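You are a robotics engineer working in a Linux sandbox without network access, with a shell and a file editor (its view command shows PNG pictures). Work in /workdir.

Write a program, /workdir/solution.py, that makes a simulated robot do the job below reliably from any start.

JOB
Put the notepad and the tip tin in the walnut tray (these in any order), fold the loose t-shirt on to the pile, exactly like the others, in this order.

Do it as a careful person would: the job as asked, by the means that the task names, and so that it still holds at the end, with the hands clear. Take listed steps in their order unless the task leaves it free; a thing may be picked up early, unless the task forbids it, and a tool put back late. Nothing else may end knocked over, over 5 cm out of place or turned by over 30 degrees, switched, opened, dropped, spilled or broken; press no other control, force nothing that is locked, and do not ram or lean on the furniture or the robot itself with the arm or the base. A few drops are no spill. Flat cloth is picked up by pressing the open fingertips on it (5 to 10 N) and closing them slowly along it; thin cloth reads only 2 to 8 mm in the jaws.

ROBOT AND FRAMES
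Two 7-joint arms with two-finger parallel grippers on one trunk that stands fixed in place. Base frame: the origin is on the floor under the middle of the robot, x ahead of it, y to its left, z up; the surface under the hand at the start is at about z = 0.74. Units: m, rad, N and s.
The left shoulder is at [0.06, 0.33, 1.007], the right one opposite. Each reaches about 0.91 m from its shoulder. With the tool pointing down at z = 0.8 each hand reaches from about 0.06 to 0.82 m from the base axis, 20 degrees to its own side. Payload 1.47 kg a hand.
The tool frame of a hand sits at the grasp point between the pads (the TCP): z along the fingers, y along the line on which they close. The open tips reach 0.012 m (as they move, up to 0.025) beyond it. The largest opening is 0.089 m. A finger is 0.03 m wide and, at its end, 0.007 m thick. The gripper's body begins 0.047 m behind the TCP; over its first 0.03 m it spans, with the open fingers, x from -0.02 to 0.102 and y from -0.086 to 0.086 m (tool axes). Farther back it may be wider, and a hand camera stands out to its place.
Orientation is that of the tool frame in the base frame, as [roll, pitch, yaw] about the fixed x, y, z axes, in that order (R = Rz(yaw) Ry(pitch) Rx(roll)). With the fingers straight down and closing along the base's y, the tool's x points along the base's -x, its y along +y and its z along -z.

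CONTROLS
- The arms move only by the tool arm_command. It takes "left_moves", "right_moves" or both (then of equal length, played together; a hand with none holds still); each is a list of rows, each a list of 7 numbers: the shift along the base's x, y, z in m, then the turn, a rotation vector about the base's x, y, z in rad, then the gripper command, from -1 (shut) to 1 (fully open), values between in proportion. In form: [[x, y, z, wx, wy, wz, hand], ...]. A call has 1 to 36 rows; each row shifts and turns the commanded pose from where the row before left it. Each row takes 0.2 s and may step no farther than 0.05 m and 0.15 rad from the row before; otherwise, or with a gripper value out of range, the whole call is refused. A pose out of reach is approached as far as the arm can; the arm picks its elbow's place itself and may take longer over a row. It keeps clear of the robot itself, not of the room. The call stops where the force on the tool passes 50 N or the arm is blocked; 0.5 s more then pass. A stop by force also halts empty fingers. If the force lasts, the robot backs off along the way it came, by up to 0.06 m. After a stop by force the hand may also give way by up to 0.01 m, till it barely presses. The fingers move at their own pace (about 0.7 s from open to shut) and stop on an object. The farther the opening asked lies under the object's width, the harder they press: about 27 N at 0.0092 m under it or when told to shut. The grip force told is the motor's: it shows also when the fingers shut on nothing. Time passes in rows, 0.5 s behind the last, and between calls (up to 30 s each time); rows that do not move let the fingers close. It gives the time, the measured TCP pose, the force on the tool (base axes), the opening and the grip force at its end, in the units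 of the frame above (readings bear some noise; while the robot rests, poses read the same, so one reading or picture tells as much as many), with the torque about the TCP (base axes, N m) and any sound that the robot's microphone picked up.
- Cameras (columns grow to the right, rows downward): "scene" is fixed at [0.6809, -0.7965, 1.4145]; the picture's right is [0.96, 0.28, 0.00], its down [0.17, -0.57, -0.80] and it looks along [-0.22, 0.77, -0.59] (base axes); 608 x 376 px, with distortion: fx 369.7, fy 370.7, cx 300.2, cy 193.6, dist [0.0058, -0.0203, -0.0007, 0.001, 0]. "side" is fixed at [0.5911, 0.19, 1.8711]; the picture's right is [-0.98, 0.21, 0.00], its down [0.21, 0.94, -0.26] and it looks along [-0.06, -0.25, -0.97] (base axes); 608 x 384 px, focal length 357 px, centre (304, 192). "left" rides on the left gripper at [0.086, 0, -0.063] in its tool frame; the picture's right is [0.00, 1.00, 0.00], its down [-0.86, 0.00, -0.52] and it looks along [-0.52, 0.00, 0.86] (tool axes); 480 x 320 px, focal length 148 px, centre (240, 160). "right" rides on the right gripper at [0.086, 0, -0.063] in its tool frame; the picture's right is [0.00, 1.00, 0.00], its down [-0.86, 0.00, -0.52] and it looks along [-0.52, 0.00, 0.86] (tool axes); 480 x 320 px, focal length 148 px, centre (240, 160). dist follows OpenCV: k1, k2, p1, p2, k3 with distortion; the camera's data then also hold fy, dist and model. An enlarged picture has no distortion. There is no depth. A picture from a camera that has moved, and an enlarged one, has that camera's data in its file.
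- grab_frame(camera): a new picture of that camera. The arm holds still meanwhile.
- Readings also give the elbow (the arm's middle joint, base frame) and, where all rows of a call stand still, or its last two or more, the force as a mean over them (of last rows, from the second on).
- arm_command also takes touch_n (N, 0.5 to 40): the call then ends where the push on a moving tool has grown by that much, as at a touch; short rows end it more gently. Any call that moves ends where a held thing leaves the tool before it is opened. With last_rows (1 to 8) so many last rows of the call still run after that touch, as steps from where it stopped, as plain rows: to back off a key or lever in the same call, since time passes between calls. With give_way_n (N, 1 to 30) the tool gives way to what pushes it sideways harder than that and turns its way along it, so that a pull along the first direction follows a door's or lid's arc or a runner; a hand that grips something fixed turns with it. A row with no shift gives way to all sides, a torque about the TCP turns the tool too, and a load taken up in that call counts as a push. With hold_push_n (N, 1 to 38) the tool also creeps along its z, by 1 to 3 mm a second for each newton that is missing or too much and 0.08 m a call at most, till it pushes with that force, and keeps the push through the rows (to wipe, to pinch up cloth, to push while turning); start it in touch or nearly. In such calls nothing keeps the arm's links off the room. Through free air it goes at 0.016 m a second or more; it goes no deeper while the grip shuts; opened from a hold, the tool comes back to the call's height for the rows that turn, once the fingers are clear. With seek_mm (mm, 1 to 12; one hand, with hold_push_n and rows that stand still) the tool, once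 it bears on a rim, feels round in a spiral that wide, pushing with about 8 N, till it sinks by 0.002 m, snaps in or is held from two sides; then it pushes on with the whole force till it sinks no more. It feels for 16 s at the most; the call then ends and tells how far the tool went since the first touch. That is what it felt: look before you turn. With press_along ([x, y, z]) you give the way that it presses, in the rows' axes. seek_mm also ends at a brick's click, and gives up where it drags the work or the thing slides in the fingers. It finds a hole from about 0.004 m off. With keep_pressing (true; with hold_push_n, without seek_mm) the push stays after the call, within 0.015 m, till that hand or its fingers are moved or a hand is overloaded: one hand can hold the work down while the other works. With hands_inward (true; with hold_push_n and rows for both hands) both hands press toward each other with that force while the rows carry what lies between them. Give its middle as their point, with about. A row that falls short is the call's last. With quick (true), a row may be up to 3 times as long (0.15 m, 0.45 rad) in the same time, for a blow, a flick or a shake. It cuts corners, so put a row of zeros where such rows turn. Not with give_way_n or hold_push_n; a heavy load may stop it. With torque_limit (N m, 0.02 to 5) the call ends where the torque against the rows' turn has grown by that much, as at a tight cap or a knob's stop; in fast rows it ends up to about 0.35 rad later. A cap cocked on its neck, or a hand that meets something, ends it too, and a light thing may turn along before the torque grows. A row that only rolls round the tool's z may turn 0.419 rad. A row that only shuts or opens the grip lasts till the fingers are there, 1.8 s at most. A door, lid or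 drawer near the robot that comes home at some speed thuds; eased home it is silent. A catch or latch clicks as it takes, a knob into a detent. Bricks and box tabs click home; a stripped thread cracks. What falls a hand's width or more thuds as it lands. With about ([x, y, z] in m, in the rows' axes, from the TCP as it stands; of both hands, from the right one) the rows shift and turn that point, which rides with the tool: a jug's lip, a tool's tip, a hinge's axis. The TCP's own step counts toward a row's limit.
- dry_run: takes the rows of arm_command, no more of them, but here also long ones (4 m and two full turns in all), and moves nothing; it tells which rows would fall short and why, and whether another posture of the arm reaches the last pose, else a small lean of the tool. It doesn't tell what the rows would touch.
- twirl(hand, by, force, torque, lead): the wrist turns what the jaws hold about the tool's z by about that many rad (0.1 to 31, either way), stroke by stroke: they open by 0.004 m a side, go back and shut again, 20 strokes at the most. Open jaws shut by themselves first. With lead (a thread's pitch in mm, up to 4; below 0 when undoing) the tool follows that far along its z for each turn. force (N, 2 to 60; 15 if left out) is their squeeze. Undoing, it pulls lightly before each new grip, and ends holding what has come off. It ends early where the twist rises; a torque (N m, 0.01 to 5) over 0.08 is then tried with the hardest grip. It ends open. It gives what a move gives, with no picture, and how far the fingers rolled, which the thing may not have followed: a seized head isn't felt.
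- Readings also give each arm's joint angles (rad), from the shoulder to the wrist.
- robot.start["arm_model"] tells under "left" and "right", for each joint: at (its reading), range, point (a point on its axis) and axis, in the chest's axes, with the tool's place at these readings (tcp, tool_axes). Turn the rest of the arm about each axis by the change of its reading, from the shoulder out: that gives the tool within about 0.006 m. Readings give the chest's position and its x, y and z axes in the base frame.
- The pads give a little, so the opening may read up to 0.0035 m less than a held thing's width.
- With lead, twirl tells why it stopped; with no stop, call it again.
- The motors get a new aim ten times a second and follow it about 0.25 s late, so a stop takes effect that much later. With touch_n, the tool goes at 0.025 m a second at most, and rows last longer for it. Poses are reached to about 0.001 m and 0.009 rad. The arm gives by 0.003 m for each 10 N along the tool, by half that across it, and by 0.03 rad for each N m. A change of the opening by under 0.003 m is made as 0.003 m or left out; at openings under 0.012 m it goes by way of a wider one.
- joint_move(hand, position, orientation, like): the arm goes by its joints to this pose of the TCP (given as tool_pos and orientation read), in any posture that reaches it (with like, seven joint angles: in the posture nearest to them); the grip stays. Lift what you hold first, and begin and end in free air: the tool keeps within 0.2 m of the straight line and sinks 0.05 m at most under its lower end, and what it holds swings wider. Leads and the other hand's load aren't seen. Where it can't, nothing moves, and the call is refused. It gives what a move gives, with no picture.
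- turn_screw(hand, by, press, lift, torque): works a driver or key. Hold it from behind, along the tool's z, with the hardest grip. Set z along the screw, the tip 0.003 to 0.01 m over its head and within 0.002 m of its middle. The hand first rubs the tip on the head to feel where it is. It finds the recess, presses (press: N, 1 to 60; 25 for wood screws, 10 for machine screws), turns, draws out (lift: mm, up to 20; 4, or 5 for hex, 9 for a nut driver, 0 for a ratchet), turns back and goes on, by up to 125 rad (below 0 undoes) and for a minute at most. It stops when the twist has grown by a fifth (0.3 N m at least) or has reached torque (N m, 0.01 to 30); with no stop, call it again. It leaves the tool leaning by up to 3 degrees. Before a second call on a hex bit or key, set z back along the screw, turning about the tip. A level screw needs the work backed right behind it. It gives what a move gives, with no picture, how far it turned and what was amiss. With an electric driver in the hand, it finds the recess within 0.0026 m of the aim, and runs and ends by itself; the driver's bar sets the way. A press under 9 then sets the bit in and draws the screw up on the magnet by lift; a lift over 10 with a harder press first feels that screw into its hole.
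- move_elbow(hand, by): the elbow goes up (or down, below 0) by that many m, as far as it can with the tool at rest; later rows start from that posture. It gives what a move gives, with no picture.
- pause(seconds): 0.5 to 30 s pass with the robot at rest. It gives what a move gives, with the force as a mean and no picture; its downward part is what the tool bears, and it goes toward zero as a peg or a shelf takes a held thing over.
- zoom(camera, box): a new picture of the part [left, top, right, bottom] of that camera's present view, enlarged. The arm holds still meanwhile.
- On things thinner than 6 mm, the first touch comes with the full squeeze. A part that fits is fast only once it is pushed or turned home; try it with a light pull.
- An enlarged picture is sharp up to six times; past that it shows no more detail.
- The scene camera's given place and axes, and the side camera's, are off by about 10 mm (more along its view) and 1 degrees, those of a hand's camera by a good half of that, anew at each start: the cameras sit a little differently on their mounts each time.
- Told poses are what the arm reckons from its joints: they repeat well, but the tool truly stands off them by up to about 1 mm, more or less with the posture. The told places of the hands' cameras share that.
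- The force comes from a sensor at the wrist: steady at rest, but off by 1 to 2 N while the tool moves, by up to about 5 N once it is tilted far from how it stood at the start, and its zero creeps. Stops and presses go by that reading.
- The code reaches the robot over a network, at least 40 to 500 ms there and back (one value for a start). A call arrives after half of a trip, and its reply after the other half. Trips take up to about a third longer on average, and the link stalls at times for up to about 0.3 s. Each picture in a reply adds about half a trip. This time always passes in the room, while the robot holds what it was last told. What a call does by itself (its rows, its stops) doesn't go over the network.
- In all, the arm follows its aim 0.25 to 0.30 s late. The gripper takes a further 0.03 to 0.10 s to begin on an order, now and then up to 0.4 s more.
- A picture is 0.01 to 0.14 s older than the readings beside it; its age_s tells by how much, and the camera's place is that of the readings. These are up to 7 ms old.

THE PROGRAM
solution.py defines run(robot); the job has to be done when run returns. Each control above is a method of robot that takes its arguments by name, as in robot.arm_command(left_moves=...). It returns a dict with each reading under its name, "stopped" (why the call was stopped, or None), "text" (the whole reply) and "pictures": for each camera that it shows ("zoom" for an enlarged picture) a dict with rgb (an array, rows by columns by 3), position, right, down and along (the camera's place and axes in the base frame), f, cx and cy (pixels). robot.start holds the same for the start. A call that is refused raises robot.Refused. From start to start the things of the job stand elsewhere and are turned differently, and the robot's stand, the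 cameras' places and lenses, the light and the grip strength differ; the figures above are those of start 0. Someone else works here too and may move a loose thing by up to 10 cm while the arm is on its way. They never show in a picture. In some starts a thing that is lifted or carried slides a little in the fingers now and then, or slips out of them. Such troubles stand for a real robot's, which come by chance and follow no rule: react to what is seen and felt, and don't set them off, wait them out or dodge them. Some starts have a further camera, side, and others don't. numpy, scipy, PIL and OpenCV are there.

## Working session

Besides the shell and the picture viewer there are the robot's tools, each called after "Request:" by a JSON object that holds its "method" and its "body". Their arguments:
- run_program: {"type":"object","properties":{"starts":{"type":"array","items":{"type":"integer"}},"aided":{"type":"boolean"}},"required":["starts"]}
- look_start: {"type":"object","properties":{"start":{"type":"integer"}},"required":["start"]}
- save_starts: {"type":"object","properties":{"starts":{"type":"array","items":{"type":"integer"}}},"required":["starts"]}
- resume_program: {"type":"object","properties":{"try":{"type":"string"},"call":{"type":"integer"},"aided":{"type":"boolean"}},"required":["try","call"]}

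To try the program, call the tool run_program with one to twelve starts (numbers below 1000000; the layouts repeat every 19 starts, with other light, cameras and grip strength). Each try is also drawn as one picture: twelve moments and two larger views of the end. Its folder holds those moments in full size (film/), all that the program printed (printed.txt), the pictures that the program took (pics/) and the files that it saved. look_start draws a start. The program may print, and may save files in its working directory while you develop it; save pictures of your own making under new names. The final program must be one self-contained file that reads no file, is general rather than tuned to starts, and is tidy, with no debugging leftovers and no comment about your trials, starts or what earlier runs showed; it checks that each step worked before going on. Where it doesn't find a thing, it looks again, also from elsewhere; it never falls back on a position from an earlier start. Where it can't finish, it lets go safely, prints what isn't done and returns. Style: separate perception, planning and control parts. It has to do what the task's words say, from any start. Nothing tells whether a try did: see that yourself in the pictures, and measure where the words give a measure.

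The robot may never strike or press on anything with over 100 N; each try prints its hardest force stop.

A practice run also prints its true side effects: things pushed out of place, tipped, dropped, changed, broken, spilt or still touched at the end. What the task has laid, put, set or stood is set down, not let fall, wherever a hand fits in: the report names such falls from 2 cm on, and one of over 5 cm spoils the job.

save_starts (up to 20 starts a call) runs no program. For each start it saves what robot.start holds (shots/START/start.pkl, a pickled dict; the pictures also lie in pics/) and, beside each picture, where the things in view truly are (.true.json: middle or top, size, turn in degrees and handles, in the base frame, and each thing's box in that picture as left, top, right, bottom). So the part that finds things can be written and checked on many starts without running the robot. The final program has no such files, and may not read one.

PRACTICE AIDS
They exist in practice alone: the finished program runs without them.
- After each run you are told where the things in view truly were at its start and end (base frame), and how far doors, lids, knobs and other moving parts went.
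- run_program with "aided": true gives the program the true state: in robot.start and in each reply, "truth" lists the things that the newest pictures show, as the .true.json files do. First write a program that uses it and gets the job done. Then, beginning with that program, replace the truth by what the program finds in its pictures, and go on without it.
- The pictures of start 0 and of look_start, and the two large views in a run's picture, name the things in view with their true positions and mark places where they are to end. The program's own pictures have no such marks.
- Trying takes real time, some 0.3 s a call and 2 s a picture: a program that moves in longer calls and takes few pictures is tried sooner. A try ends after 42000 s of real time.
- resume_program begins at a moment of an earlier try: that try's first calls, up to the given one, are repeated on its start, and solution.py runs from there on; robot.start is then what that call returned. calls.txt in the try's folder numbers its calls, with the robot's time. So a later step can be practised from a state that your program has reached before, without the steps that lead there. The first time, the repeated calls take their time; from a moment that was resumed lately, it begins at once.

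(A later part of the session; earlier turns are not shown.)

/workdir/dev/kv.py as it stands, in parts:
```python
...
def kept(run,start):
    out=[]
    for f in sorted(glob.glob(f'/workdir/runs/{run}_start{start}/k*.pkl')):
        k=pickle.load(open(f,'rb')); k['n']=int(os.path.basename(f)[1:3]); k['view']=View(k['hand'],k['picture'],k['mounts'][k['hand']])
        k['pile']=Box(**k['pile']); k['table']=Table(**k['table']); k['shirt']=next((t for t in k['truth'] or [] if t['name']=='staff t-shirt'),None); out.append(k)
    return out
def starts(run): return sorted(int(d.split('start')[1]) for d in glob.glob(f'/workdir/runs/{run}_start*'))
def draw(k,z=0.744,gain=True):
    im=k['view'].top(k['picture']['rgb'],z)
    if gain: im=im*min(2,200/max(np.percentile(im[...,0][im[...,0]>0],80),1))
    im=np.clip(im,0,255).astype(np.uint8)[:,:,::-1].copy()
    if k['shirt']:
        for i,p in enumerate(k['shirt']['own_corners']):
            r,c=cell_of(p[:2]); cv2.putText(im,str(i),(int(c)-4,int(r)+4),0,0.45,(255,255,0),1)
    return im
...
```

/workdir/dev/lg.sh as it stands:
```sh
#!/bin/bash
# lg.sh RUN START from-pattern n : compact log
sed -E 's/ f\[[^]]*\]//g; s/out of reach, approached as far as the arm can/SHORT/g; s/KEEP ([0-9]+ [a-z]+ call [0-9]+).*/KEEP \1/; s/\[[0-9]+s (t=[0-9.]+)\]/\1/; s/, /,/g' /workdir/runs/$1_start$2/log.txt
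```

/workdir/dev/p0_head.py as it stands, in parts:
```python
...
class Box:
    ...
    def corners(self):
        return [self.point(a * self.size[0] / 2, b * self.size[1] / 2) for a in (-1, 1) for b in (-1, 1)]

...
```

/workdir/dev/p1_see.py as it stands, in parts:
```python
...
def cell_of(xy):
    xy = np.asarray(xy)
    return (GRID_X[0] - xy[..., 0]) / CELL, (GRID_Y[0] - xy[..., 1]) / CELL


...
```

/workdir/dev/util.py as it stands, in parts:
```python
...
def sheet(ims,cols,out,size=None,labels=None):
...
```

```bash
cd /workdir; cat dev/p7_fold.py dev/p8_dev.py dev/kv.py dev/ed.py
```

```text
# ----------------------------------------------------------------------------
# The job: the shirt
# ----------------------------------------------------------------------------

FOLD_WIDTH = 0.278
CROSS_FOLD = 0.365  # from the collar's peaks
FOLD_BEYOND_PINCH = 0.01
SHOULDER_HOLD = 0.19  # from the shirt's middle
LAY_Z = TABLE_Z + 0.043
# A tuck lifts the fold's line inward till the flap hangs free, and lays it back over the flap: (inward, height).
TUCK_PATH = ((0.06, 0.175), (0.24, 0.27), (0.17, 0.135), (0.04, 0.055), (-0.015, 0.043))


class ShirtWork:
    """What spreading and folding share: the free part of the table, to the left of the pile, and the look at it."""

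    def __init__(self, arms, bench):
        self.arms, self.bench = arms, bench

    @property
    def near(self):
        return self.bench.table.near

    @property
    def beside(self):
        """The y at which the free part of the table begins."""
        return max(corner[1] for corner in self.bench.pile.corners()) - 0.005

    def see(self):
        """The cloth as seen from over the free part of the table, or None; the right hand waits over the pile."""
        arms, pile = self.arms, self.bench.pile
        poses = {LEFT: looking(LEFT, (self.near + 0.3, self.beside + 0.38), 0.6), RIGHT: looking(RIGHT, pile.centre, 0.5)}
        arms.follow({hand: [pose] for hand, pose in poses.items()}, FREE)
        for hand, pose in poses.items():
            arms.unwind(hand, pose)
        view = arms.look(LEFT)
        cloth = find_cloth(view, pile)
        keep(self, 'see', view, cloth)  # DEV
        return cloth

    def let_go(self):
        """Lower what the hands hold to the free part of the table, and open them."""
        arms, places = self.arms, {RIGHT: self.beside + 0.1, LEFT: self.beside + 0.45}
        shut = [hand for hand in HANDS if arms.opening[hand] == 0]
        try:
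            if any(arms.position(hand)[2] > TABLE_Z + 0.1 for hand in shut):
                arms.follow({hand: [carrying(hand, (self.near + 0.2, places[hand], z), ALONG_X)
                                    for z in (max(arms.position(hand)[2], 1.0), LAY_Z + 0.03)] for hand in shut})
        except Mishap as mishap:
            print(f'letting go: {mishap}')
        try:
            if shut:
                arms.release(shut, 0.06)
        except Mishap as mishap:
            print(f'letting go: {mishap}')


class Spreading(ShirtWork):
    """Brings the shirt to lie flat and face up, with its hem to the left."""

    def spread(self, attempt):
        self.take_corner(attempt)
        self.lay_by_side(self.hold_side())
        cloth = self.see()
        shirt = cloth and find_body(cloth)
        trace_shirt(self, shirt)  # DEV
        if not (shirt and shirt.lies_flat()):
            raise Mishap('it does not lie flat')
        return shirt

    def take_corner(self, attempt):
        """Get a hem corner into the left hand: a tip of the heap, or later what hangs lowest from a sleeve."""
        cloth = self.see()
        if cloth is None or area(cloth.mask) < 0.02:
            cloth = self.draw_off_pile()
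        elif attempt == 0:
            return self.take_tip(cloth.centre + (0, 0.3))
        shirt = find_collar(cloth)
        if shirt or attempt % 2:
            self.take_tip(shirt.point((FAR if shirt.face_up() else NEAR) * 0.3, 0.1) if shirt else cloth.right_end())
            cloth = self.lay_in_line()
        self.take_tip(cloth.right_end())

    def draw_off_pile(self):
        arms, bench = self.arms, self.bench
        for ahead in (-0.1, -0.04, 0.02):
            arms.pinch({LEFT: stance_at(LEFT, bench.pile.point(ahead, 0.07), ALONG_Y)}, bench.pile_top + 0.03)
            if arms.holding([LEFT]):
                return self.lay_in_line()
            arms.release([LEFT])
        raise Mishap('it is neither beside the pile nor to be lifted from it')

    def lay_in_line(self):
        """Lay out what the left hand holds and let go of it; gives the cloth as it then lies."""
        self.draw_line(ALONG_X)
        self.arms.go(LEFT, carrying(LEFT, at(self.arms.position(LEFT), LAY_Z + 0.02), ALONG_X))
        self.arms.release([LEFT], 0.06)
        cloth = self.see()
        if cloth is None:
            raise Mishap('it is not to be seen')
        return cloth

    def take_tip(self, near):
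        """Pinch a pointed end of the cloth near a place with the left hand."""
        arms, bench = self.arms, self.bench
        for _ in range(3):
            cloth = bench.search(lambda view: find_cloth(view, bench.pile, TABLE_Z + 0.008), 'it',
                                 (self.near + 0.27, np.clip(near[1] - 0.2, self.beside + 0.2, 0.65)), LEFT, 0.48)
            stance = tip_to_take(cloth, bench.table, near)
            trace('tip', near, stance)  # DEV
            arms.pinch({LEFT: stance}, opening=0.045)
            if arms.holding([LEFT]):
                return
            arms.release([LEFT])
        raise Mishap('no end of it could be pinched')

    def draw_line(self, yaw):
        """Hang the shirt from the left hand, and draw it out so that its lowest end trails on the table."""
        arms, x, y = self.arms, self.near + 0.2, min(self.beside + 0.06, 0.11)
        lift = [carrying(LEFT, point, yaw) for point in ((x, y + 0.2, 1.3), (x, y + 0.08, 1.62), (x, y, 1.57))]
        arms.follow({LEFT: [arms.raised(LEFT, 0.09)] + lift, RIGHT: [looking(RIGHT, self.bench.pile.centre, 0.5)]}, BRISK)
        arms.go(LEFT, carrying(LEFT, (x, y + 0.3, 1.37), yaw), carrying(LEFT, (x, y + 0.66, 1.13), yaw))
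        arms.expect_cloth([LEFT])

    def take_far_end(self):
        """Pinch the trailing end with the right hand."""
        arms, bench = self.arms, self.bench
        for _ in range(3):
            arms.go(RIGHT, looking(RIGHT, (self.near + 0.24, min(self.beside + 0.12, 0.18)), 0.45), pace=FREE)
            view = arms.look(RIGHT)
            cloth = find_cloth(view, bench.pile, TABLE_Z + 0.01)
            keep(self, 'line', view, cloth)  # DEV
            inner = GRID[(depth_in(cloth.mask) > 0.016) & (GRID[..., 0] > self.near + 0.03)] if cloth else []
            if not len(inner):
                break
            arms.pinch({RIGHT: stance_at(RIGHT, inner[np.argmin(inner[:, 1])], ALONG_X)}, opening=0.055)
            if arms.holding([RIGHT]):
                return
            arms.release([RIGHT])
        raise Mishap('its far end could not be pinched')

    def lay_diagonal(self, yaw):
        """Stretch the shirt between both hands and lay it away from the robot; the right hand lets go."""
        arms, yaws = self.arms, {LEFT: yaw, RIGHT: ALONG_X}
        shoulder_reach = SHOULDER[RIGHT][1] + reach_left(RIGHT, self.near, TABLE_Z + 0.04, 0.83)
        y = min(self.beside + 0.03, shoulder_reach - 0.35, self.bench.table.left - 0.92)
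        z, end = (LAY_Z + 0.015, self.near + 0.47) if y > self.beside else (LAY_Z + 0.045, self.near + 0.41)
        end = min(end, farthest_x(RIGHT, y, z), farthest_x(LEFT, y + 0.78, z))
        x, gap = max(end - 0.45, 0.2), min(arms.span() + 0.03, 0.7)
        lift = paths_of({RIGHT: [(x + 0.06, y + 0.03, 1.25)], LEFT: [(x + 0.06, y + 0.03 + gap, 1.25)]}, yaws, 0.07)
        arms.follow({RIGHT: [arms.raised(RIGHT, 0.06)] + lift[RIGHT], LEFT: [Pose()] + lift[LEFT]}, BRISK)
        length = arms.stretch(0.85 - gap) - 0.015
        trace('diagonal', length, y, end)  # DEV
        arms.follow(arms.first_in_reach(
            paths_of({RIGHT: [(x, y, 1.2), (far, y, z)], LEFT: [(x, y + length, 1.2), (far, y + length, z)]}, yaws)
            for far in end - np.arange(0, 0.07, 0.015)))
        cuff = arms.position(RIGHT)[:2]
        arms.release([RIGHT], 0.06)
        return cuff

    def hold_side(self):
        """With a hem corner in the left hand, get that side's shoulder into the right; gives the yaws to carry at."""
        arms, yaw = self.arms, ALONG_X
        for hang in range(HANGS):
            self.draw_line(yaw)
            self.take_far_end()
            cuff = self.lay_diagonal(yaw)
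            arms.go(RIGHT, looking(RIGHT, cuff + (-0.22, 0.27), 0.5), pace=FREE)
            view = arms.look(RIGHT)
            cloth = find_cloth(view, self.bench.pile)
            shirt = cloth and find_collar(cloth)
            keep(self, 'diag', view, cloth)  # DEV
            if shirt: trace('left at', shirt.locate(arms.position(LEFT)[:2]), 'shoulder', shirt.shows(shoulder_part(NEAR, 0.2)), 'logo', shirt.logo_share(), 'yaw', yaw)  # DEV
            if cloth is None or area(cloth.logo) < 0.7 * LOGO_AREA:
                yaw = -yaw
            elif shirt and shirt.shows(shoulder_part(NEAR, 0.2)) > 0.7:
                if norm(arms.position(LEFT)[:2] - shirt.point(NEAR * SHIRT_HALF_WIDTH, SHIRT_LENGTH)) > 0.16:
                    raise Mishap('the left hand is not at the near hem corner')
                stance = stance_at(RIGHT, shirt.shoulder(NEAR * SHOULDER_HOLD, 0.02), bearing(shirt.down))
                trace('shoulder', stance)  # DEV
                arms.pinch({RIGHT: stance})
                if arms.holding([RIGHT]):
                    return {RIGHT: ALONG_X + stance.yaw - bearing(shirt.down), LEFT: yaw + 0.6}
                arms.release([RIGHT])
            elif hang == 1:
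                yaw = -yaw
        raise Mishap('it does not open out')

    def lay_by_side(self, yaws):
        """Hang the shirt by one side and draw it down towards the robot, so that it lies flat."""
        arms, x, y = self.arms, self.near + 0.25, self.beside + 0.1
        gap = min(arms.span() - 0.04, 0.54)
        lift = paths_of({RIGHT: [(x, y, 1.3)], LEFT: [(x, y + gap, 1.35)]}, yaws, 0.05)
        arms.follow({hand: [arms.raised(hand, 0.06)] + lift[hand] for hand in HANDS}, BRISK)
        length = arms.stretch(0.66 - gap) - 0.012
        trace('side', length)  # DEV
        arms.follow(arms.first_in_reach(paths_of(side_lay(self.bench.table, y, length, reach), yaws)
                                        for reach in np.arange(0.895, 0.82, -0.012)))
        arms.expect_cloth(HANDS)
        arms.release(HANDS)


class Folding(ShirtWork):
    """Tucks the flat shirt's sides under and lays the strip, doubled, on the pile."""

    def fold(self, shirt):
        cloth = self.tuck(shirt, NEAR)
        shirt = cloth and find_body(cloth)
        trace_shirt(self, shirt)  # DEV
        if not (shirt and shirt.lies_flat()):
            raise Mishap('the first tuck spoilt it')
        cloth = self.tuck(shirt, FAR)
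        shirt = cloth and find_collar(cloth)
        strip = shirt and Strip.of(shirt)
        if strip: trace('strip', strip.axis, strip.length, strip.sides(np.arange(0.04, 0.62, 0.08)))  # DEV
        if not (strip and strip.is_even()):
            raise Mishap('the second tuck spoilt it')
        self.lay_on_pile(self.hold_across(self.within_reach(shirt, strip)))

    def tuck(self, shirt, side):
        """Fold one side under along the shirt's length; gives the cloth as it then lies."""
        arms, mask = self.arms, shirt.cloth.mask
        folds = np.array([FOLD_WIDTH, FOLD_WIDTH - 0.012]) / 2
        if side == FAR:
            made = np.array([run_length(mask, shirt.point(0, down), shirt.across) for down in (0.1, 0.62)])
            trace('near fold', made)  # DEV
            folds += np.clip(0.7 * (folds - made), -0.015, 0.015)
        top, bottom = side * (folds - FOLD_BEYOND_PINCH)
        places = {RIGHT: shirt.shoulder(top, 0.022), LEFT: shirt.hem(bottom, 0.022)}
        stances = {hand: stance_at(hand, places[hand], bearing(shirt.down)) for hand in HANDS}
        trace('tuck', top, bottom, stances)  # DEV
        arms.pinch(stances)
        arms.follow({hand: [arms.raised(hand, 0.03)] for hand in HANDS})
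        arms.expect_cloth(HANDS)
        line = places[LEFT] - places[RIGHT]
        extra = arms.stretch(0.04, 1.5) - 0.006 - norm(line)
        places = {hand: places[hand] + sign * extra / 2 * unit(line) for hand, sign in ((LEFT, 1), (RIGHT, -1))}
        inward = side * heading(bearing(line) - np.pi / 2)
        arms.follow(paths_of({hand: [at(places[hand] + s * inward, TABLE_Z + z) for s, z in TUCK_PATH] for hand in HANDS},
                             {hand: stances[hand].yaw for hand in HANDS}))
        arms.expect_cloth(HANDS)
        arms.release(HANDS)
        return self.see()

    def within_reach(self, shirt, strip):
        """Draw the strip by its shoulders towards the pile, if the right hand doesn't get to its middle."""
        arms = self.arms
        shift = next((s for s in np.arange(0, 0.35, 0.02) if cross_stances(strip, s)), 0)
        trace('shift', shift)  # DEV
        if shift == 0:
            return strip
        by, z = np.array([0, shift + 0.03]), self.bench.pile_top + 0.048
        places = {LEFT: shirt.point(-0.11, 0.05), RIGHT: shirt.point(0.11, 0.05)}
        stances = {hand: stance_at(hand, place, bearing(shirt.down) - np.pi / 2) for hand, place in places.items()}
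        arms.pinch(stances)
        arms.follow(paths_of({hand: [at(place - (0, 0.01), z), at(place - by, z)] for hand, place in places.items()},
                             {hand: stances[hand].yaw for hand in HANDS}))
        arms.release(HANDS)
        cloth = self.see()
        if cloth is None:
            raise Mishap('it is not to be seen')
        return Strip(cloth, Box(strip.axis.point(-0.28) - by, strip.axis.size, strip.axis.yaw), strip.length)

    def hold_across(self, strip):
        """Pinch the strip at both ends of the cross fold's line, through the flaps under it."""
        arms, stances = self.arms, cross_stances(strip)
        trace('cross', stances)  # DEV
        if stances is None:
            raise Mishap('its middle is out of reach')
        keep(self, 'before', arms.look(RIGHT), None)  # DEV
        empty = HANDS
        for _ in range(4):
            arms.pinch({hand: stances[hand] for hand in empty}, TABLE_Z + 0.003, 0.05)
            arms.follow({hand: [arms.raised(hand, 0.015)] for hand in empty})
            empty = [hand for hand in HANDS if not arms.holding([hand], TWO_LAYERS)]
            if not empty:
                return CrossHold(stances, norm(stances[LEFT].xy - stances[RIGHT].xy))
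            arms.release(empty, 0.05)
        raise Mishap('the flaps could not be pinched')

    def lay_on_pile(self, hold):
        """Lift the strip so that it hangs doubled, turn it, and lay it on the pile from the far end."""
        arms, pile, top = self.arms, self.bench.pile, self.bench.pile_top
        middle, angle = (hold.stances[LEFT].xy + hold.stances[RIGHT].xy) / 2, hold.angle
        arms.follow(hold.paths([(at(middle, TABLE_Z + 0.11), angle, 0), (at(middle - (0, 0.05), 1.05), angle + 0.1, CROSS_TILT / 2),
                                (at(middle - (0, 0.13), top + 0.41), angle + 0.5, CROSS_TILT)]))
        hold.gap = arms.stretch(0.05, 1.5) - 0.008
        sweep(self, hold, at(middle - (0, 0.13), top + 0.41), angle + 0.5)  # DEV
        arms.expect_cloth(HANDS, TWO_LAYERS)
        plans = (hold.paths(pile_lay(pile, top, middle, out)) for out in np.arange(0.205, 0.12, -0.012))
        paths = arms.first_in_reach(plans)
        trace('gap', hold.gap, 'out', (paths[LEFT][1].position + paths[RIGHT][1].position) / 2 - at(pile.centre, top), paths[LEFT][1].axes[:, 2], paths[RIGHT][1].axes[:, 2])  # DEV
        arms.follow({hand: path[:2] for hand, path in paths.items()})
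        snap(self)  # DEV
        arms.expect_cloth(HANDS, TWO_LAYERS)
        arms.follow({hand: path[2:] for hand, path in paths.items()})
        arms.release(HANDS)
        self.see()
        keep(self, 'after', arms.look(RIGHT), None)  # DEV


def fold_shirt(arms, bench):
    """Tells whether the shirt lies neatly on the pile in the end."""
    spreading, folding = Spreading(arms, bench), Folding(arms, bench)
    for attempt in range(ROUNDS):
        try:
            folding.fold(spreading.spread(attempt))
            return True
        except Mishap as mishap:
            print(f't-shirt: {mishap}')
            trace('MISHAP', mishap)  # DEV
            folding.let_go()
    return False


def run(robot):
    arms = Arms(robot)
    variant(robot)  # DEV
    undone = [f'the {TIN.name} in the tray', f'the {NOTEPAD.name} in the tray', 'the t-shirt folded on the pile']
    try:
        bench = Bench(arms)
        trace(bench.pile, bench.table)  # DEV
        stowing = Stowing(arms, bench)
        for item in (TIN, NOTEPAD):
            if stowing.stow(item):
                undone.remove(f'the {item.name} in the tray')
        bench.find_pile()
        if fold_shirt(arms, bench):
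            undone.pop()
    except Mishap as mishap:
        print(mishap)
    print('Not done: ' + ', '.join(undone) if undone else 'Done.')




ROUNDS, HANGS, CROSS_INSET, CROSS_TILT = 2, 4, 0.045, 0.3
import time, pickle
np.set_printoptions(precision=3, suppress=True, linewidth=250, legacy='1.25')
LOG = open('log.txt', 'w'); T0 = time.time(); COUNT = [0, 0]
def trace(*a):
    import re
    print('   ', re.sub(r'(\d\.\d{4})\d+', r'\1', ' '.join(map(str, a))).replace('array', '').replace('\n', ''), file=LOG, flush=True)
def trace_call(arms, control, r):
    COUNT[0] += 1
    if control in ('zoom', 'grab_frame'): return
    odd = [l[:200] for l in r['text'].split('\n') if 'reach' in l or 'sound' in l]
    st = r['stopped'] or ''
    print(f"{COUNT[0]} [{time.time()-T0:.0f}s t={r.get('t')}]", 'touch' if 'as was asked' in st else st, *odd,
          *[f"| {np.round(arms.position(h),3).tolist()} w{arms.width(h):.4f} f{arms.readings[h+'_ft_force']}" for h in HANDS], file=LOG, flush=True)
def truth(arms):
    return next((t for t in arms.readings.get('truth') or [] if t['name'] == 'staff t-shirt'), None)
def keep(job, tag, view, cloth):
    COUNT[1] += 1
    trace('KEEP', COUNT[1], tag, 'call', COUNT[0], truth(job.arms))
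    pickle.dump(dict(tag=tag, hand=view.hand, picture=dict(view.picture), mounts=job.arms.mounts, pile=vars(job.bench.pile), table=vars(job.bench.table), truth=job.arms.readings.get('truth'), call=COUNT[0]), open(f'k{COUNT[1]:02d}_{tag}.pkl', 'wb'))
def trace_shirt(job, s):
    if s: trace('shirt', s.origin, s.frame.T, 'logo', s.logo_share(), 'flat', s.lies_flat(), 'collar %.2f far shoulder %.2f far side %.2f hem %.2f' % (s.shows(COLLAR), s.shows(shoulder_part(FAR, 0.2)), s.shows(side_part(FAR)), s.shows(HEM & (abs(ACROSS) < 0.12))))

PILES={0:(.45,-.175),1:(.509,-.306),2:(.565,-.29),3:(.62,-.256),4:(.505,-.294),5:(.397,-.263),6:(.515,-.289),7:(.515,-.204),8:(.62,-.17),9:(.448,-.211),10:(.457,-.308),11:(.46,-.275),12:(.413,-.241),13:(.409,-.299),14:(.509,.013),15:(.414,-.197),16:(.462,-.286),17:(.42,.038),18:(.504,-.234)}
VAR={0:(.035,.4),10:(.035,.2),18:(.05,0),7:(.05,.25),1:(.06,0),2:(.05,.25),3:(.035,.3),5:(.06,.25),8:(.05,.4),14:(.035,.6),17:(.045,.3),13:(.07,.1)}
def variant(robot):
    global CROSS_INSET, CROSS_TILT
    p=[t for t in robot.start.get('truth') or [] if t['name']=='folded red t-shirt']
    if not p: return
    lay=min(PILES,key=lambda k:norm(np.subtract(PILES[k],p[0]['centre'][:2])))
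    CROSS_INSET, CROSS_TILT = VAR.get(lay,(CROSS_INSET, CROSS_TILT)); trace('VARIANT',lay,CROSS_INSET,CROSS_TILT)
def snap(job):
    job.arms.call('grab_frame',camera='scene'); trace('SNAP call',COUNT[0],truth(job.arms))
def sweep(job,hold,middle,angle):
    for tilt in (0.0,0.5,CROSS_TILT):
        job.arms.follow(hold.paths([(middle,angle,tilt)])); trace('tilt',tilt); snap(job)
"""kv.py RUN TAGS [starts] : sheet of kept views"""
import pickle, sys, glob, os
exec(''.join(open(f).read() for f in sorted(glob.glob('/workdir/dev/p[0-4]_*.py'))))
sys.path.insert(0,'/workdir/dev'); from util import sheet
def kept(run,start):
    out=[]
    for f in sorted(glob.glob(f'/workdir/runs/{run}_start{start}/k*.pkl')):
        k=pickle.load(open(f,'rb')); k['n']=int(os.path.basename(f)[1:3]); k['view']=View(k['hand'],k['picture'],k['mounts'][k['hand']])
        k['pile']=Box(**k['pile']); k['table']=Table(**k['table']); k['shirt']=next((t for t in k['truth'] or [] if t['name']=='staff t-shirt'),None); out.append(k)
    return out
def starts(run): return sorted(int(d.split('start')[1]) for d in glob.glob(f'/workdir/runs/{run}_start*'))
def draw(k,z=0.744,gain=True):
    im=k['view'].top(k['picture']['rgb'],z)
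    if gain: im=im*min(2,200/max(np.percentile(im[...,0][im[...,0]>0],80),1))
    im=np.clip(im,0,255).astype(np.uint8)[:,:,::-1].copy()
    if k['shirt']:
        for i,p in enumerate(k['shirt']['own_corners']):
            r,c=cell_of(p[:2]); cv2.putText(im,str(i),(int(c)-4,int(r)+4),0,0.45,(255,255,0),1)
    return im
def crop(k,im):
    r,c=map(int,cell_of([k['table'].near,k['pile'].centre[1]])); im=np.pad(im,((100,100),(100,100),(0,0))); r+=100;c+=100
    return im[r-350:r+30,c-510:c-10]
if __name__=='__main__':
    run=sys.argv[1]; ims=[];labs=[]
    for spec in sys.argv[3:] or map(str,starts(run)):
        s,_,ns=spec.partition(':'); K=kept(run,s)
        for k in K:
            if (str(k['n']) in ns.split(',')) if ns else (k['tag'] in sys.argv[2].split(',') and k['n']>2):
                ims.append(crop(k,draw(k))); labs.append(f"{s}:{k['n']} {k['tag']} c{k['call']}")
    cols=int(os.environ.get('C',6)); w=1800//cols if cols>3 else 500
    sheet(ims,cols,'/workdir/tmp/a.png',size=(w,int(w*0.76)),labels=labs)
def sub(f,a,b):
    import glob
    f=glob.glob(f'/workdir/dev/p{f}_*.py')[0]
    s=open(f).read(); assert s.count(a)==1,(f,s.count(a),a); open(f,'w').write(s.replace(a,b))
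def between(f,a,b,new):
    import glob
    f=glob.glob(f'/workdir/dev/p{f}_*.py')[0]
    s=open(f).read(); assert s.count(a)==1,(f,s.count(a),a); i=s.index(a); j=s.index(b,i) if b else len(s); open(f,'w').write(s[:i]+new+s[j:])
```

```bash
cd /workdir; ls runs | tail -30; ls runs/017_start10 runs/017_start10/film; dev/lg.sh 017 10 | tail -50 | cut -c1-420; cat dev/util.py
```

```text
013_start17
013_start18
013_start3
013_start5
013_start6
013_start8
014_start0
014_start1
014_start10
014_start14
014_start17
014_start18
014_start3
014_start5
014_start7
014_start8
015_start0
016_start0
017_start0
017_start1
017_start10
017_start13
017_start14
017_start17
017_start18
017_start2
017_start3
017_start5
017_start7
017_start8
runs/017_start10:
calls.txt
film
film.png
k01_see.pkl
k02_line.pkl
k03_diag.pkl
k04_see.pkl
k05_see.pkl
k06_see.pkl
k07_before.pkl
k08_see.pkl
k09_after.pkl
log.txt
pics
printed.txt
solution.py

runs/017_start10/film:
00_0s.png
01_20s.png
02_44s.png
03_66s.png
04_83s.png
05_103s.png
06_134s.png
07_163s.png
08_197s.png
09_237s.png
10_273s.png
11_292s.png
    shirt [ 0.451 -0.144] [[-1.    -0.011] [-0.066  0.994]] logo 0.9517 flat True collar 1.00 far shoulder 1.00 far side 1.00 hem 0.88
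    near fold [0.121 0.109]
    tuck -0.1416 -0.138 {'left': Stance(xy=([0.545,0.509]),yaw=1.6367,lean=0.0),'right': Stance(xy=([ 0.588,-0.083]),yaw=1.6367,lean=0.0)}
116 t=214.7  | [0.545,0.508,0.82] w0.0400 | [0.589,-0.084,0.82] w0.0395
117 t=216.7  | [0.546,0.509,0.769] w0.0400 | [0.587,-0.083,0.769] w0.0395
118 t=224.4  | [0.548,0.51,0.767] w0.0032 | [0.589,-0.082,0.767] w0.0073
119 t=225.9  | [0.545,0.509,0.792] w0.0032 | [0.588,-0.083,0.792] w0.0040
120 t=227.6  | [0.544,0.53,0.792] w0.0032 | [0.589,-0.102,0.792] w0.0040
121 t=231.9  | [0.56,0.526,0.784] w0.0032 | [0.605,-0.099,0.783] w0.0040
122 t=234.3  | [0.56,0.526,0.883] w0.0405 | [0.604,-0.1,0.882] w0.0400
123 t=236.8  | [0.462,0.211,1.258] w0.0887 | [0.4,-0.307,1.158] w0.0887
124 t=237.9  | [0.462,0.212,1.258] w0.0887 | [0.4,-0.308,1.157] w0.0887
125 t=239.6  | [0.462,0.211,1.258] w0.0887 | [0.398,-0.309,1.157] w0.0887
    KEEP 6 see call 126
    strip Box(centre=([0.439,0.531]),size=(0.68,0.286),yaw=1.6504) 0.6795 [[0.138 0.13  0.128 0.129 0.127 0.128 0.13  0.134] [0.136 0.132 0.129 0.127 0.127 0.126 0.13  0.134]]
    shift 0.0
    cross {'left': Stance(xy=([0.556,0.225]),yaw=0.0796,lean=0.0),'right': Stance(xy=([0.369,0.21 ]),yaw=0.0796,lean=0.25)}
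    KEEP 7 before call 127
128 t=242.7  | [0.556,0.224,0.821] w0.0500 | [0.369,0.21,0.824] w0.0500
129 t=243.9  | [0.556,0.225,0.771] w0.0500 | [0.369,0.21,0.775] w0.0500
130 t=247.8  | [0.558,0.224,0.769] w0.0045 | [0.372,0.212,0.771] w0.0047
131 t=248.8  | [0.556,0.225,0.779] w0.0045 | [0.371,0.21,0.78] w0.0047
132 t=251.1  | [0.555,0.225,0.879] w0.0495 | [0.359,0.208,0.88] w0.0500
133 t=253.1  | [0.557,0.225,0.821] w0.0495 | [0.369,0.211,0.824] w0.0500
134 t=255.1  | [0.556,0.224,0.771] w0.0495 | [0.369,0.209,0.774] w0.0500
135 t=263.2  | [0.559,0.224,0.769] w0.0067 | [0.373,0.212,0.771] w0.0073
136 t=264.2  | [0.556,0.225,0.78] w0.0065 | [0.372,0.21,0.78] w0.0073
137 t=267.4  | [0.542,0.138,1.19] w0.0065 | [0.384,0.035,1.19] w0.0067
138 t=268.9 touch | [0.551,0.144,1.19] w0.0065 | [0.375,0.03,1.19] w0.0067
139 t=270.9  | [0.546,0.143,1.191] w0.0065 | [0.378,0.033,1.19] w0.0067
    tilt 0.0
    SNAP call 140 {'name': 'staff t-shirt','centre': [0.471,0.092,1.02],'corners': [[0.614,0.132,0.873],[0.558,0.221,0.899],[0.343,0.06,0.877],[0.372,-0.018,0.865]],'top_z': 1.198,'own_corners': [[0.562,0.172,0.88],[0.416,0.054,0.863],[0.46,0.101,0.94],[0.475,0.078,0.9]],'lies_open': 0.07,'neck': [0.473,0.072,0.841]}
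141 t=272.7  | [0.546,0.141,1.19] w0.0060 | [0.379,0.032,1.19] w0.0067
    tilt 0.5
    SNAP call 142 {'name': 'staff t-shirt','centre': [0.466,0.085,1.031],'corners': [[0.574,0.076,0.877],[0.575,0.15,1.168],[0.366,0.075,1.094],[0.362,0.018,1.168]],'top_z': 1.209,'own_corners': [[0.523,0.122,0.883],[0.443,0.069,0.881],[0.46,0.101,0.955],[0.474,0.06,0.916]],'lies_open': 0.07,'neck': [0.478,0.031,0.857]}
143 t=274.5  | [0.547,0.143,1.19] w0.0060 | [0.379,0.033,1.19] w0.0067
    tilt 0.2
    SNAP call 144 {'name': 'staff t-shirt','centre': [0.469,0.088,1.022],'corners': [[0.604,0.103,0.869],[0.556,0.202,0.893],[0.351,0.078,0.883],[0.379,-0.014,0.87]],'top_z': 1.202,'own_corners': [[0.548,0.15,0.877],[0.42,0.052,0.869],[0.458,0.092,0.941],[0.481,0.069,0.902]],'lies_open': 0.07,'neck': [0.471,0.05,0.844]}
145 [4577s t=None]  every row is in reach | [0.547,0.143,1.19] w0.0060 | [0.379,0.033,1.19] w0.0067
    dry ok
    gap 0.2008 out [0.205 0.001 0.39 ] [ 0.874 -0.195 -0.445] [ 0.264  0.436 -0.86 ]
146 t=279.2  | [0.67,-0.207,1.17] w0.0060 | [0.671,-0.408,1.17] w0.0067
    SNAP call 147 {'name': 'staff t-shirt','centre': [0.7,-0.295,1.01],'corners': [[0.791,-0.174,0.869],[0.665,-0.162,0.88],[0.671,-0.436,1.15],[0.733,-0.425,0.857]],'top_z': 1.181,'own_corners': [[0.702,-0.196,0.868],[0.703,-0.353,0.85],[0.696,-0.304,0.922],[0.731,-0.283,0.893]],'lies_open': 0.08,'neck': [0.741,-0.292,0.837]}
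148 t=282.8  | [0.296,-0.208,0.826] w0.0053 | [0.297,-0.409,0.826] w0.0067
149 t=286.0  | [0.295,-0.209,0.924] w0.0393 | [0.298,-0.421,0.924] w0.0400
150 t=288.1  | [0.463,0.211,1.258] w0.0885 | [0.398,-0.308,1.157] w0.0887
151 t=289.6  | [0.462,0.211,1.257] w0.0885 | [0.398,-0.308,1.157] w0.0887
152 t=291.1  | [0.462,0.211,1.257] w0.0885 | [0.398,-0.309,1.158] w0.0887
    KEEP 8 see call 153
    KEEP 9 after call 154
import json, cv2, numpy as np, glob, os
def load(path):
    path=path[:-4] if path.endswith('.png') else path
    d=json.load(open(path+'.json'))
    for k in ('position','right','down','along','dist'):
        if k in d: d[k]=np.array(d[k],float)
    d['rgb']=cv2.imread(path+'.png')[:,:,::-1].copy()
    return d
def proj(p,P):
    q=np.asarray(P,float)-p['position']
    x,y,z=q@p['right'],q@p['down'],q@p['along']
    z=np.where(z>1e-3,z,np.nan)
    x,y=x/z,y/z
    if 'dist' in p:
        k1,k2,p1,p2,k3=p['dist']; r2=x*x+y*y; g=1+k1*r2+k2*r2**2+k3*r2**3
        x,y=x*g+2*p1*x*y+p2*(r2+2*x*x), y*g+p1*(r2+2*y*y)+2*p2*x*y
        x=np.where(r2<1.5,x,np.nan)
    return np.stack([p['cx']+p['f']*x,p['cy']+p.get('fy',p['f'])*y],-1)
def ortho(p,z=0.74,x=(0.1,1.2),y=(-0.7,1.3),res=0.002,grid=True):
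    X,Y=np.meshgrid(np.arange(x[1],x[0],-res),np.arange(y[1],y[0],-res),indexing='ij')
    uv=np.nan_to_num(proj(p,np.stack([X,Y,np.full_like(X,z)],-1)),nan=-10).astype(np.float32)-0.5
    im=cv2.remap(p['rgb'][:,:,::-1],uv[...,0],uv[...,1],cv2.INTER_LINEAR)
    if grid:
        for a in np.arange(np.ceil(x[0]*10),x[1]*10+.01)/10:
            r=int(round((x[1]-a)/res)); cv2.putText(im,f'{a:.1f}',(0,r+4),0,0.4,(255,255,0),1)
            for b in np.arange(np.ceil(y[0]*10),y[1]*10+.01)/10:
                c=int(round((y[1]-b)/res)); cv2.circle(im,(c,r),1,(255,255,0),-1)
        for b in np.arange(np.ceil(y[0]*10),y[1]*10+.01)/10:
            cv2.putText(im,f'{b:.1f}',(int((y[1]-b)/res)-10,12),0,0.4,(255,255,0),1)
    return im
def sheet(ims,cols,out,size=None,labels=None):
    ims=[cv2.imread(i) if isinstance(i,str) else i for i in ims]
    size=size or (ims[0].shape[1],ims[0].shape[0])
    res=[]
    for k,i in enumerate(ims):
        s=min(size[0]/i.shape[1],size[1]/i.shape[0])
        j=cv2.resize(i,(int(i.shape[1]*s),int(i.shape[0]*s)),interpolation=cv2.INTER_AREA)
        c=np.zeros((size[1],size[0],3),np.uint8); c[:j.shape[0],:j.shape[1]]=j
        if labels: cv2.putText(c,str(labels[k]),(3,size[1]-6),0,0.5,(0,255,0),1)
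        res.append(c)
    while len(res)%cols: res.append(np.zeros_like(res[0]))
    cv2.imwrite(out,np.vstack([np.hstack(res[i:i+cols]) for i in range(0,len(res),cols)]))
```

```bash
cd /workdir; cat > tmp/af.py <<'E'
import sys; sys.argv=[sys.argv[0]]+sys.argv[1:]
exec(open('/workdir/dev/kv.py').read().split("if __name__")[0])
run=sys.argv[1]; ims=[]; labs=[]
for s in sys.argv[2:] or starts(run):
    for k in kept(run,s):
        if k['tag'] in('before','after'):
            im=draw(k,0.785 if k['tag']=='after' else 0.775)
            p=k['pile']; c=np.array([cell_of(q)[::-1] for q in np.array(p.corners())[[0,1,3,2]]])
            r,cc=map(int,cell_of(p.centre)); S=3
            im=cv2.resize(im[r-125:r+125,cc-125:cc+125],None,fx=S,fy=S,interpolation=cv2.INTER_CUBIC)
            cv2.polylines(im,[((c-(cc-125,r-125)+.5)*S).astype(np.int32)],True,(255,255,0),1)
            ims.append(im); labs.append(f"{s}:{k['n']} {k['tag']}")
sheet(ims,min(len(ims),4),'/workdir/tmp/a.png',labels=labs,size=(750,750) if len(ims)<3 else (450,450))
E
python3 tmp/af.py 017 10
```

```text
(no output)
```

View /workdir/tmp/a.png

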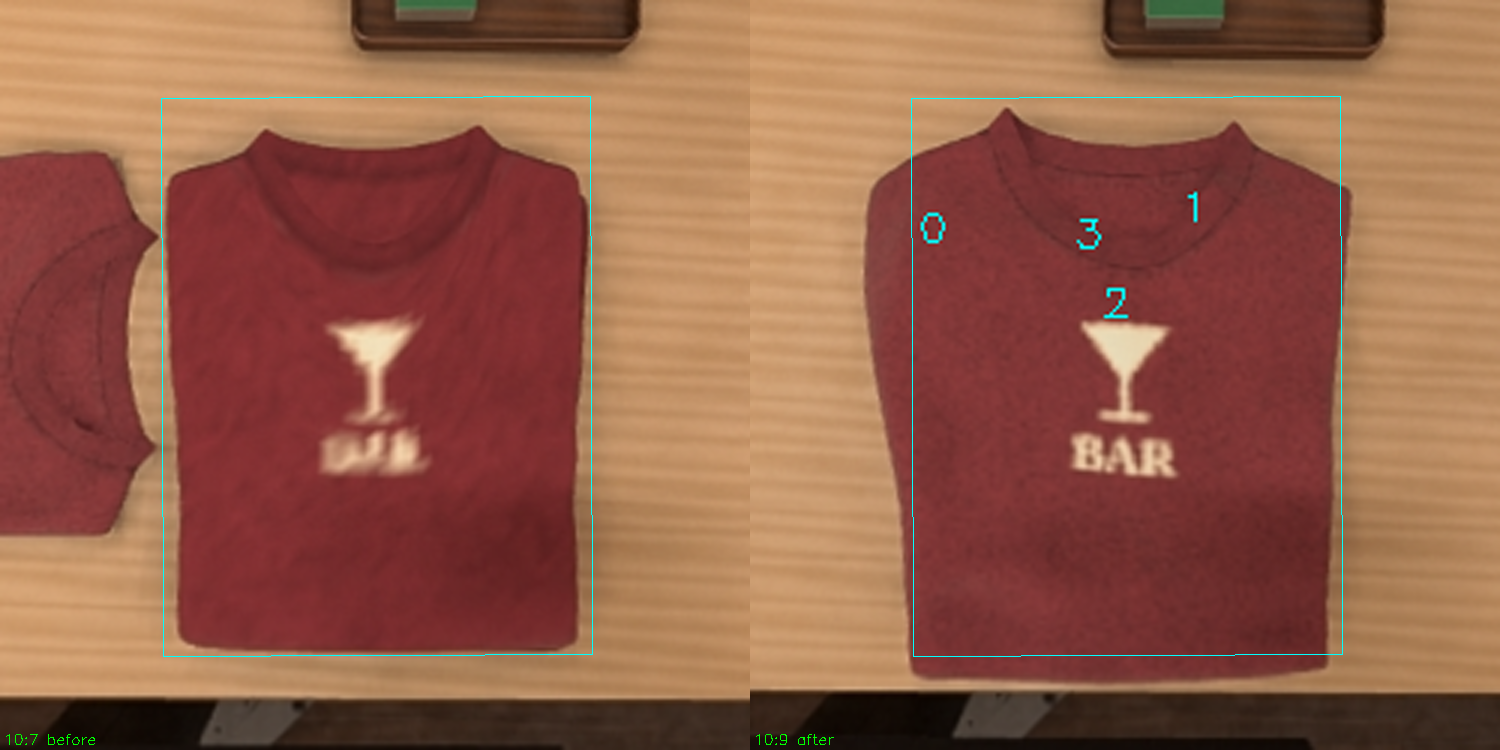

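View /workdir/runs/017_start10/film.png

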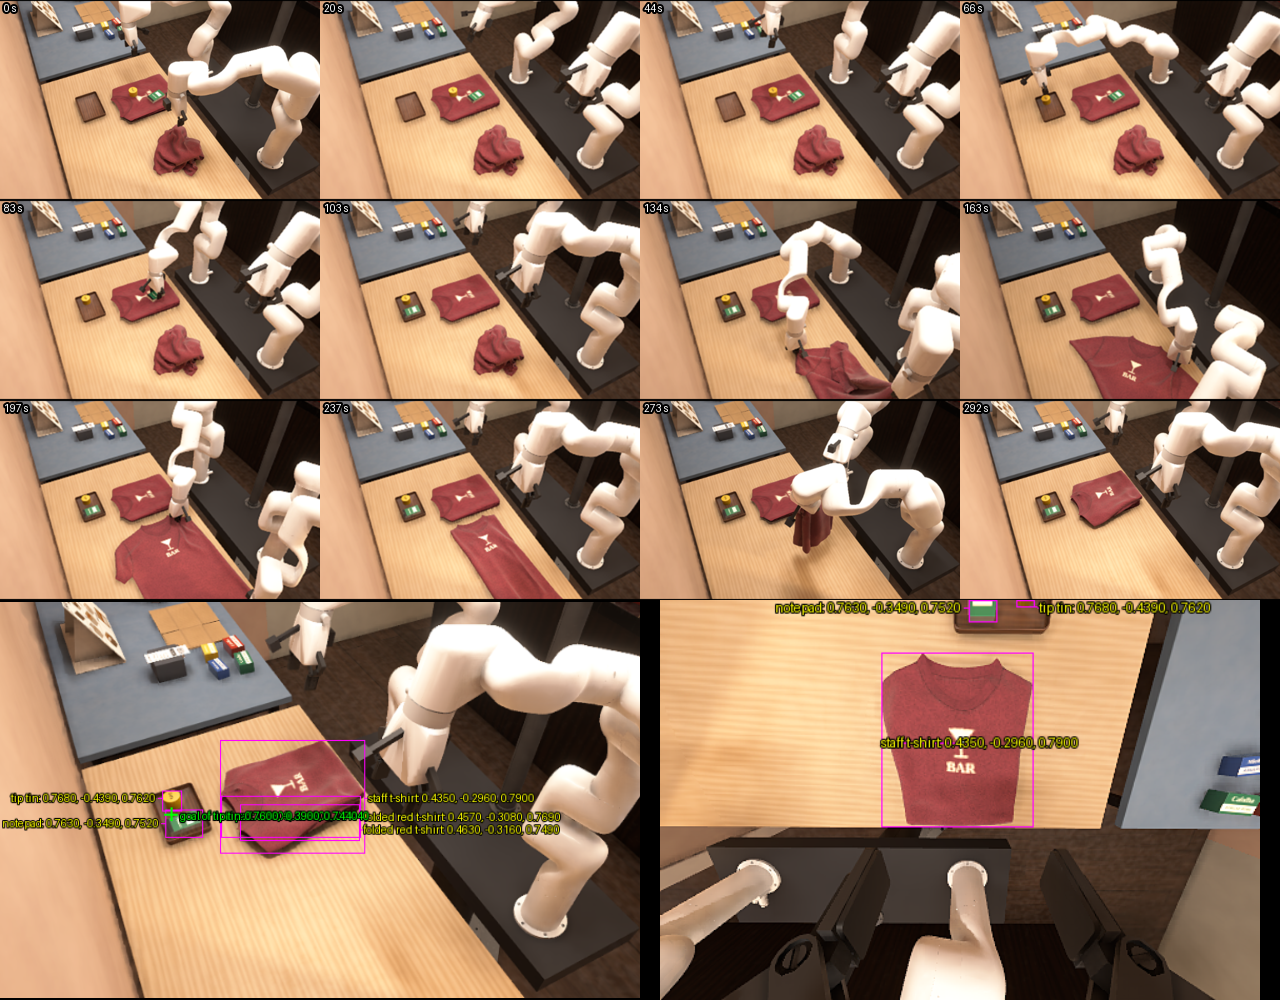

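```bash
cd /workdir; sed -i 's/ and k\[.n.\]>2)/ and k["n"]>1)/' dev/kv.py; C=6 python3 dev/kv.py 017 line,diag 0 1 5 14 8 2 7 10
```

```text
(no output)
```

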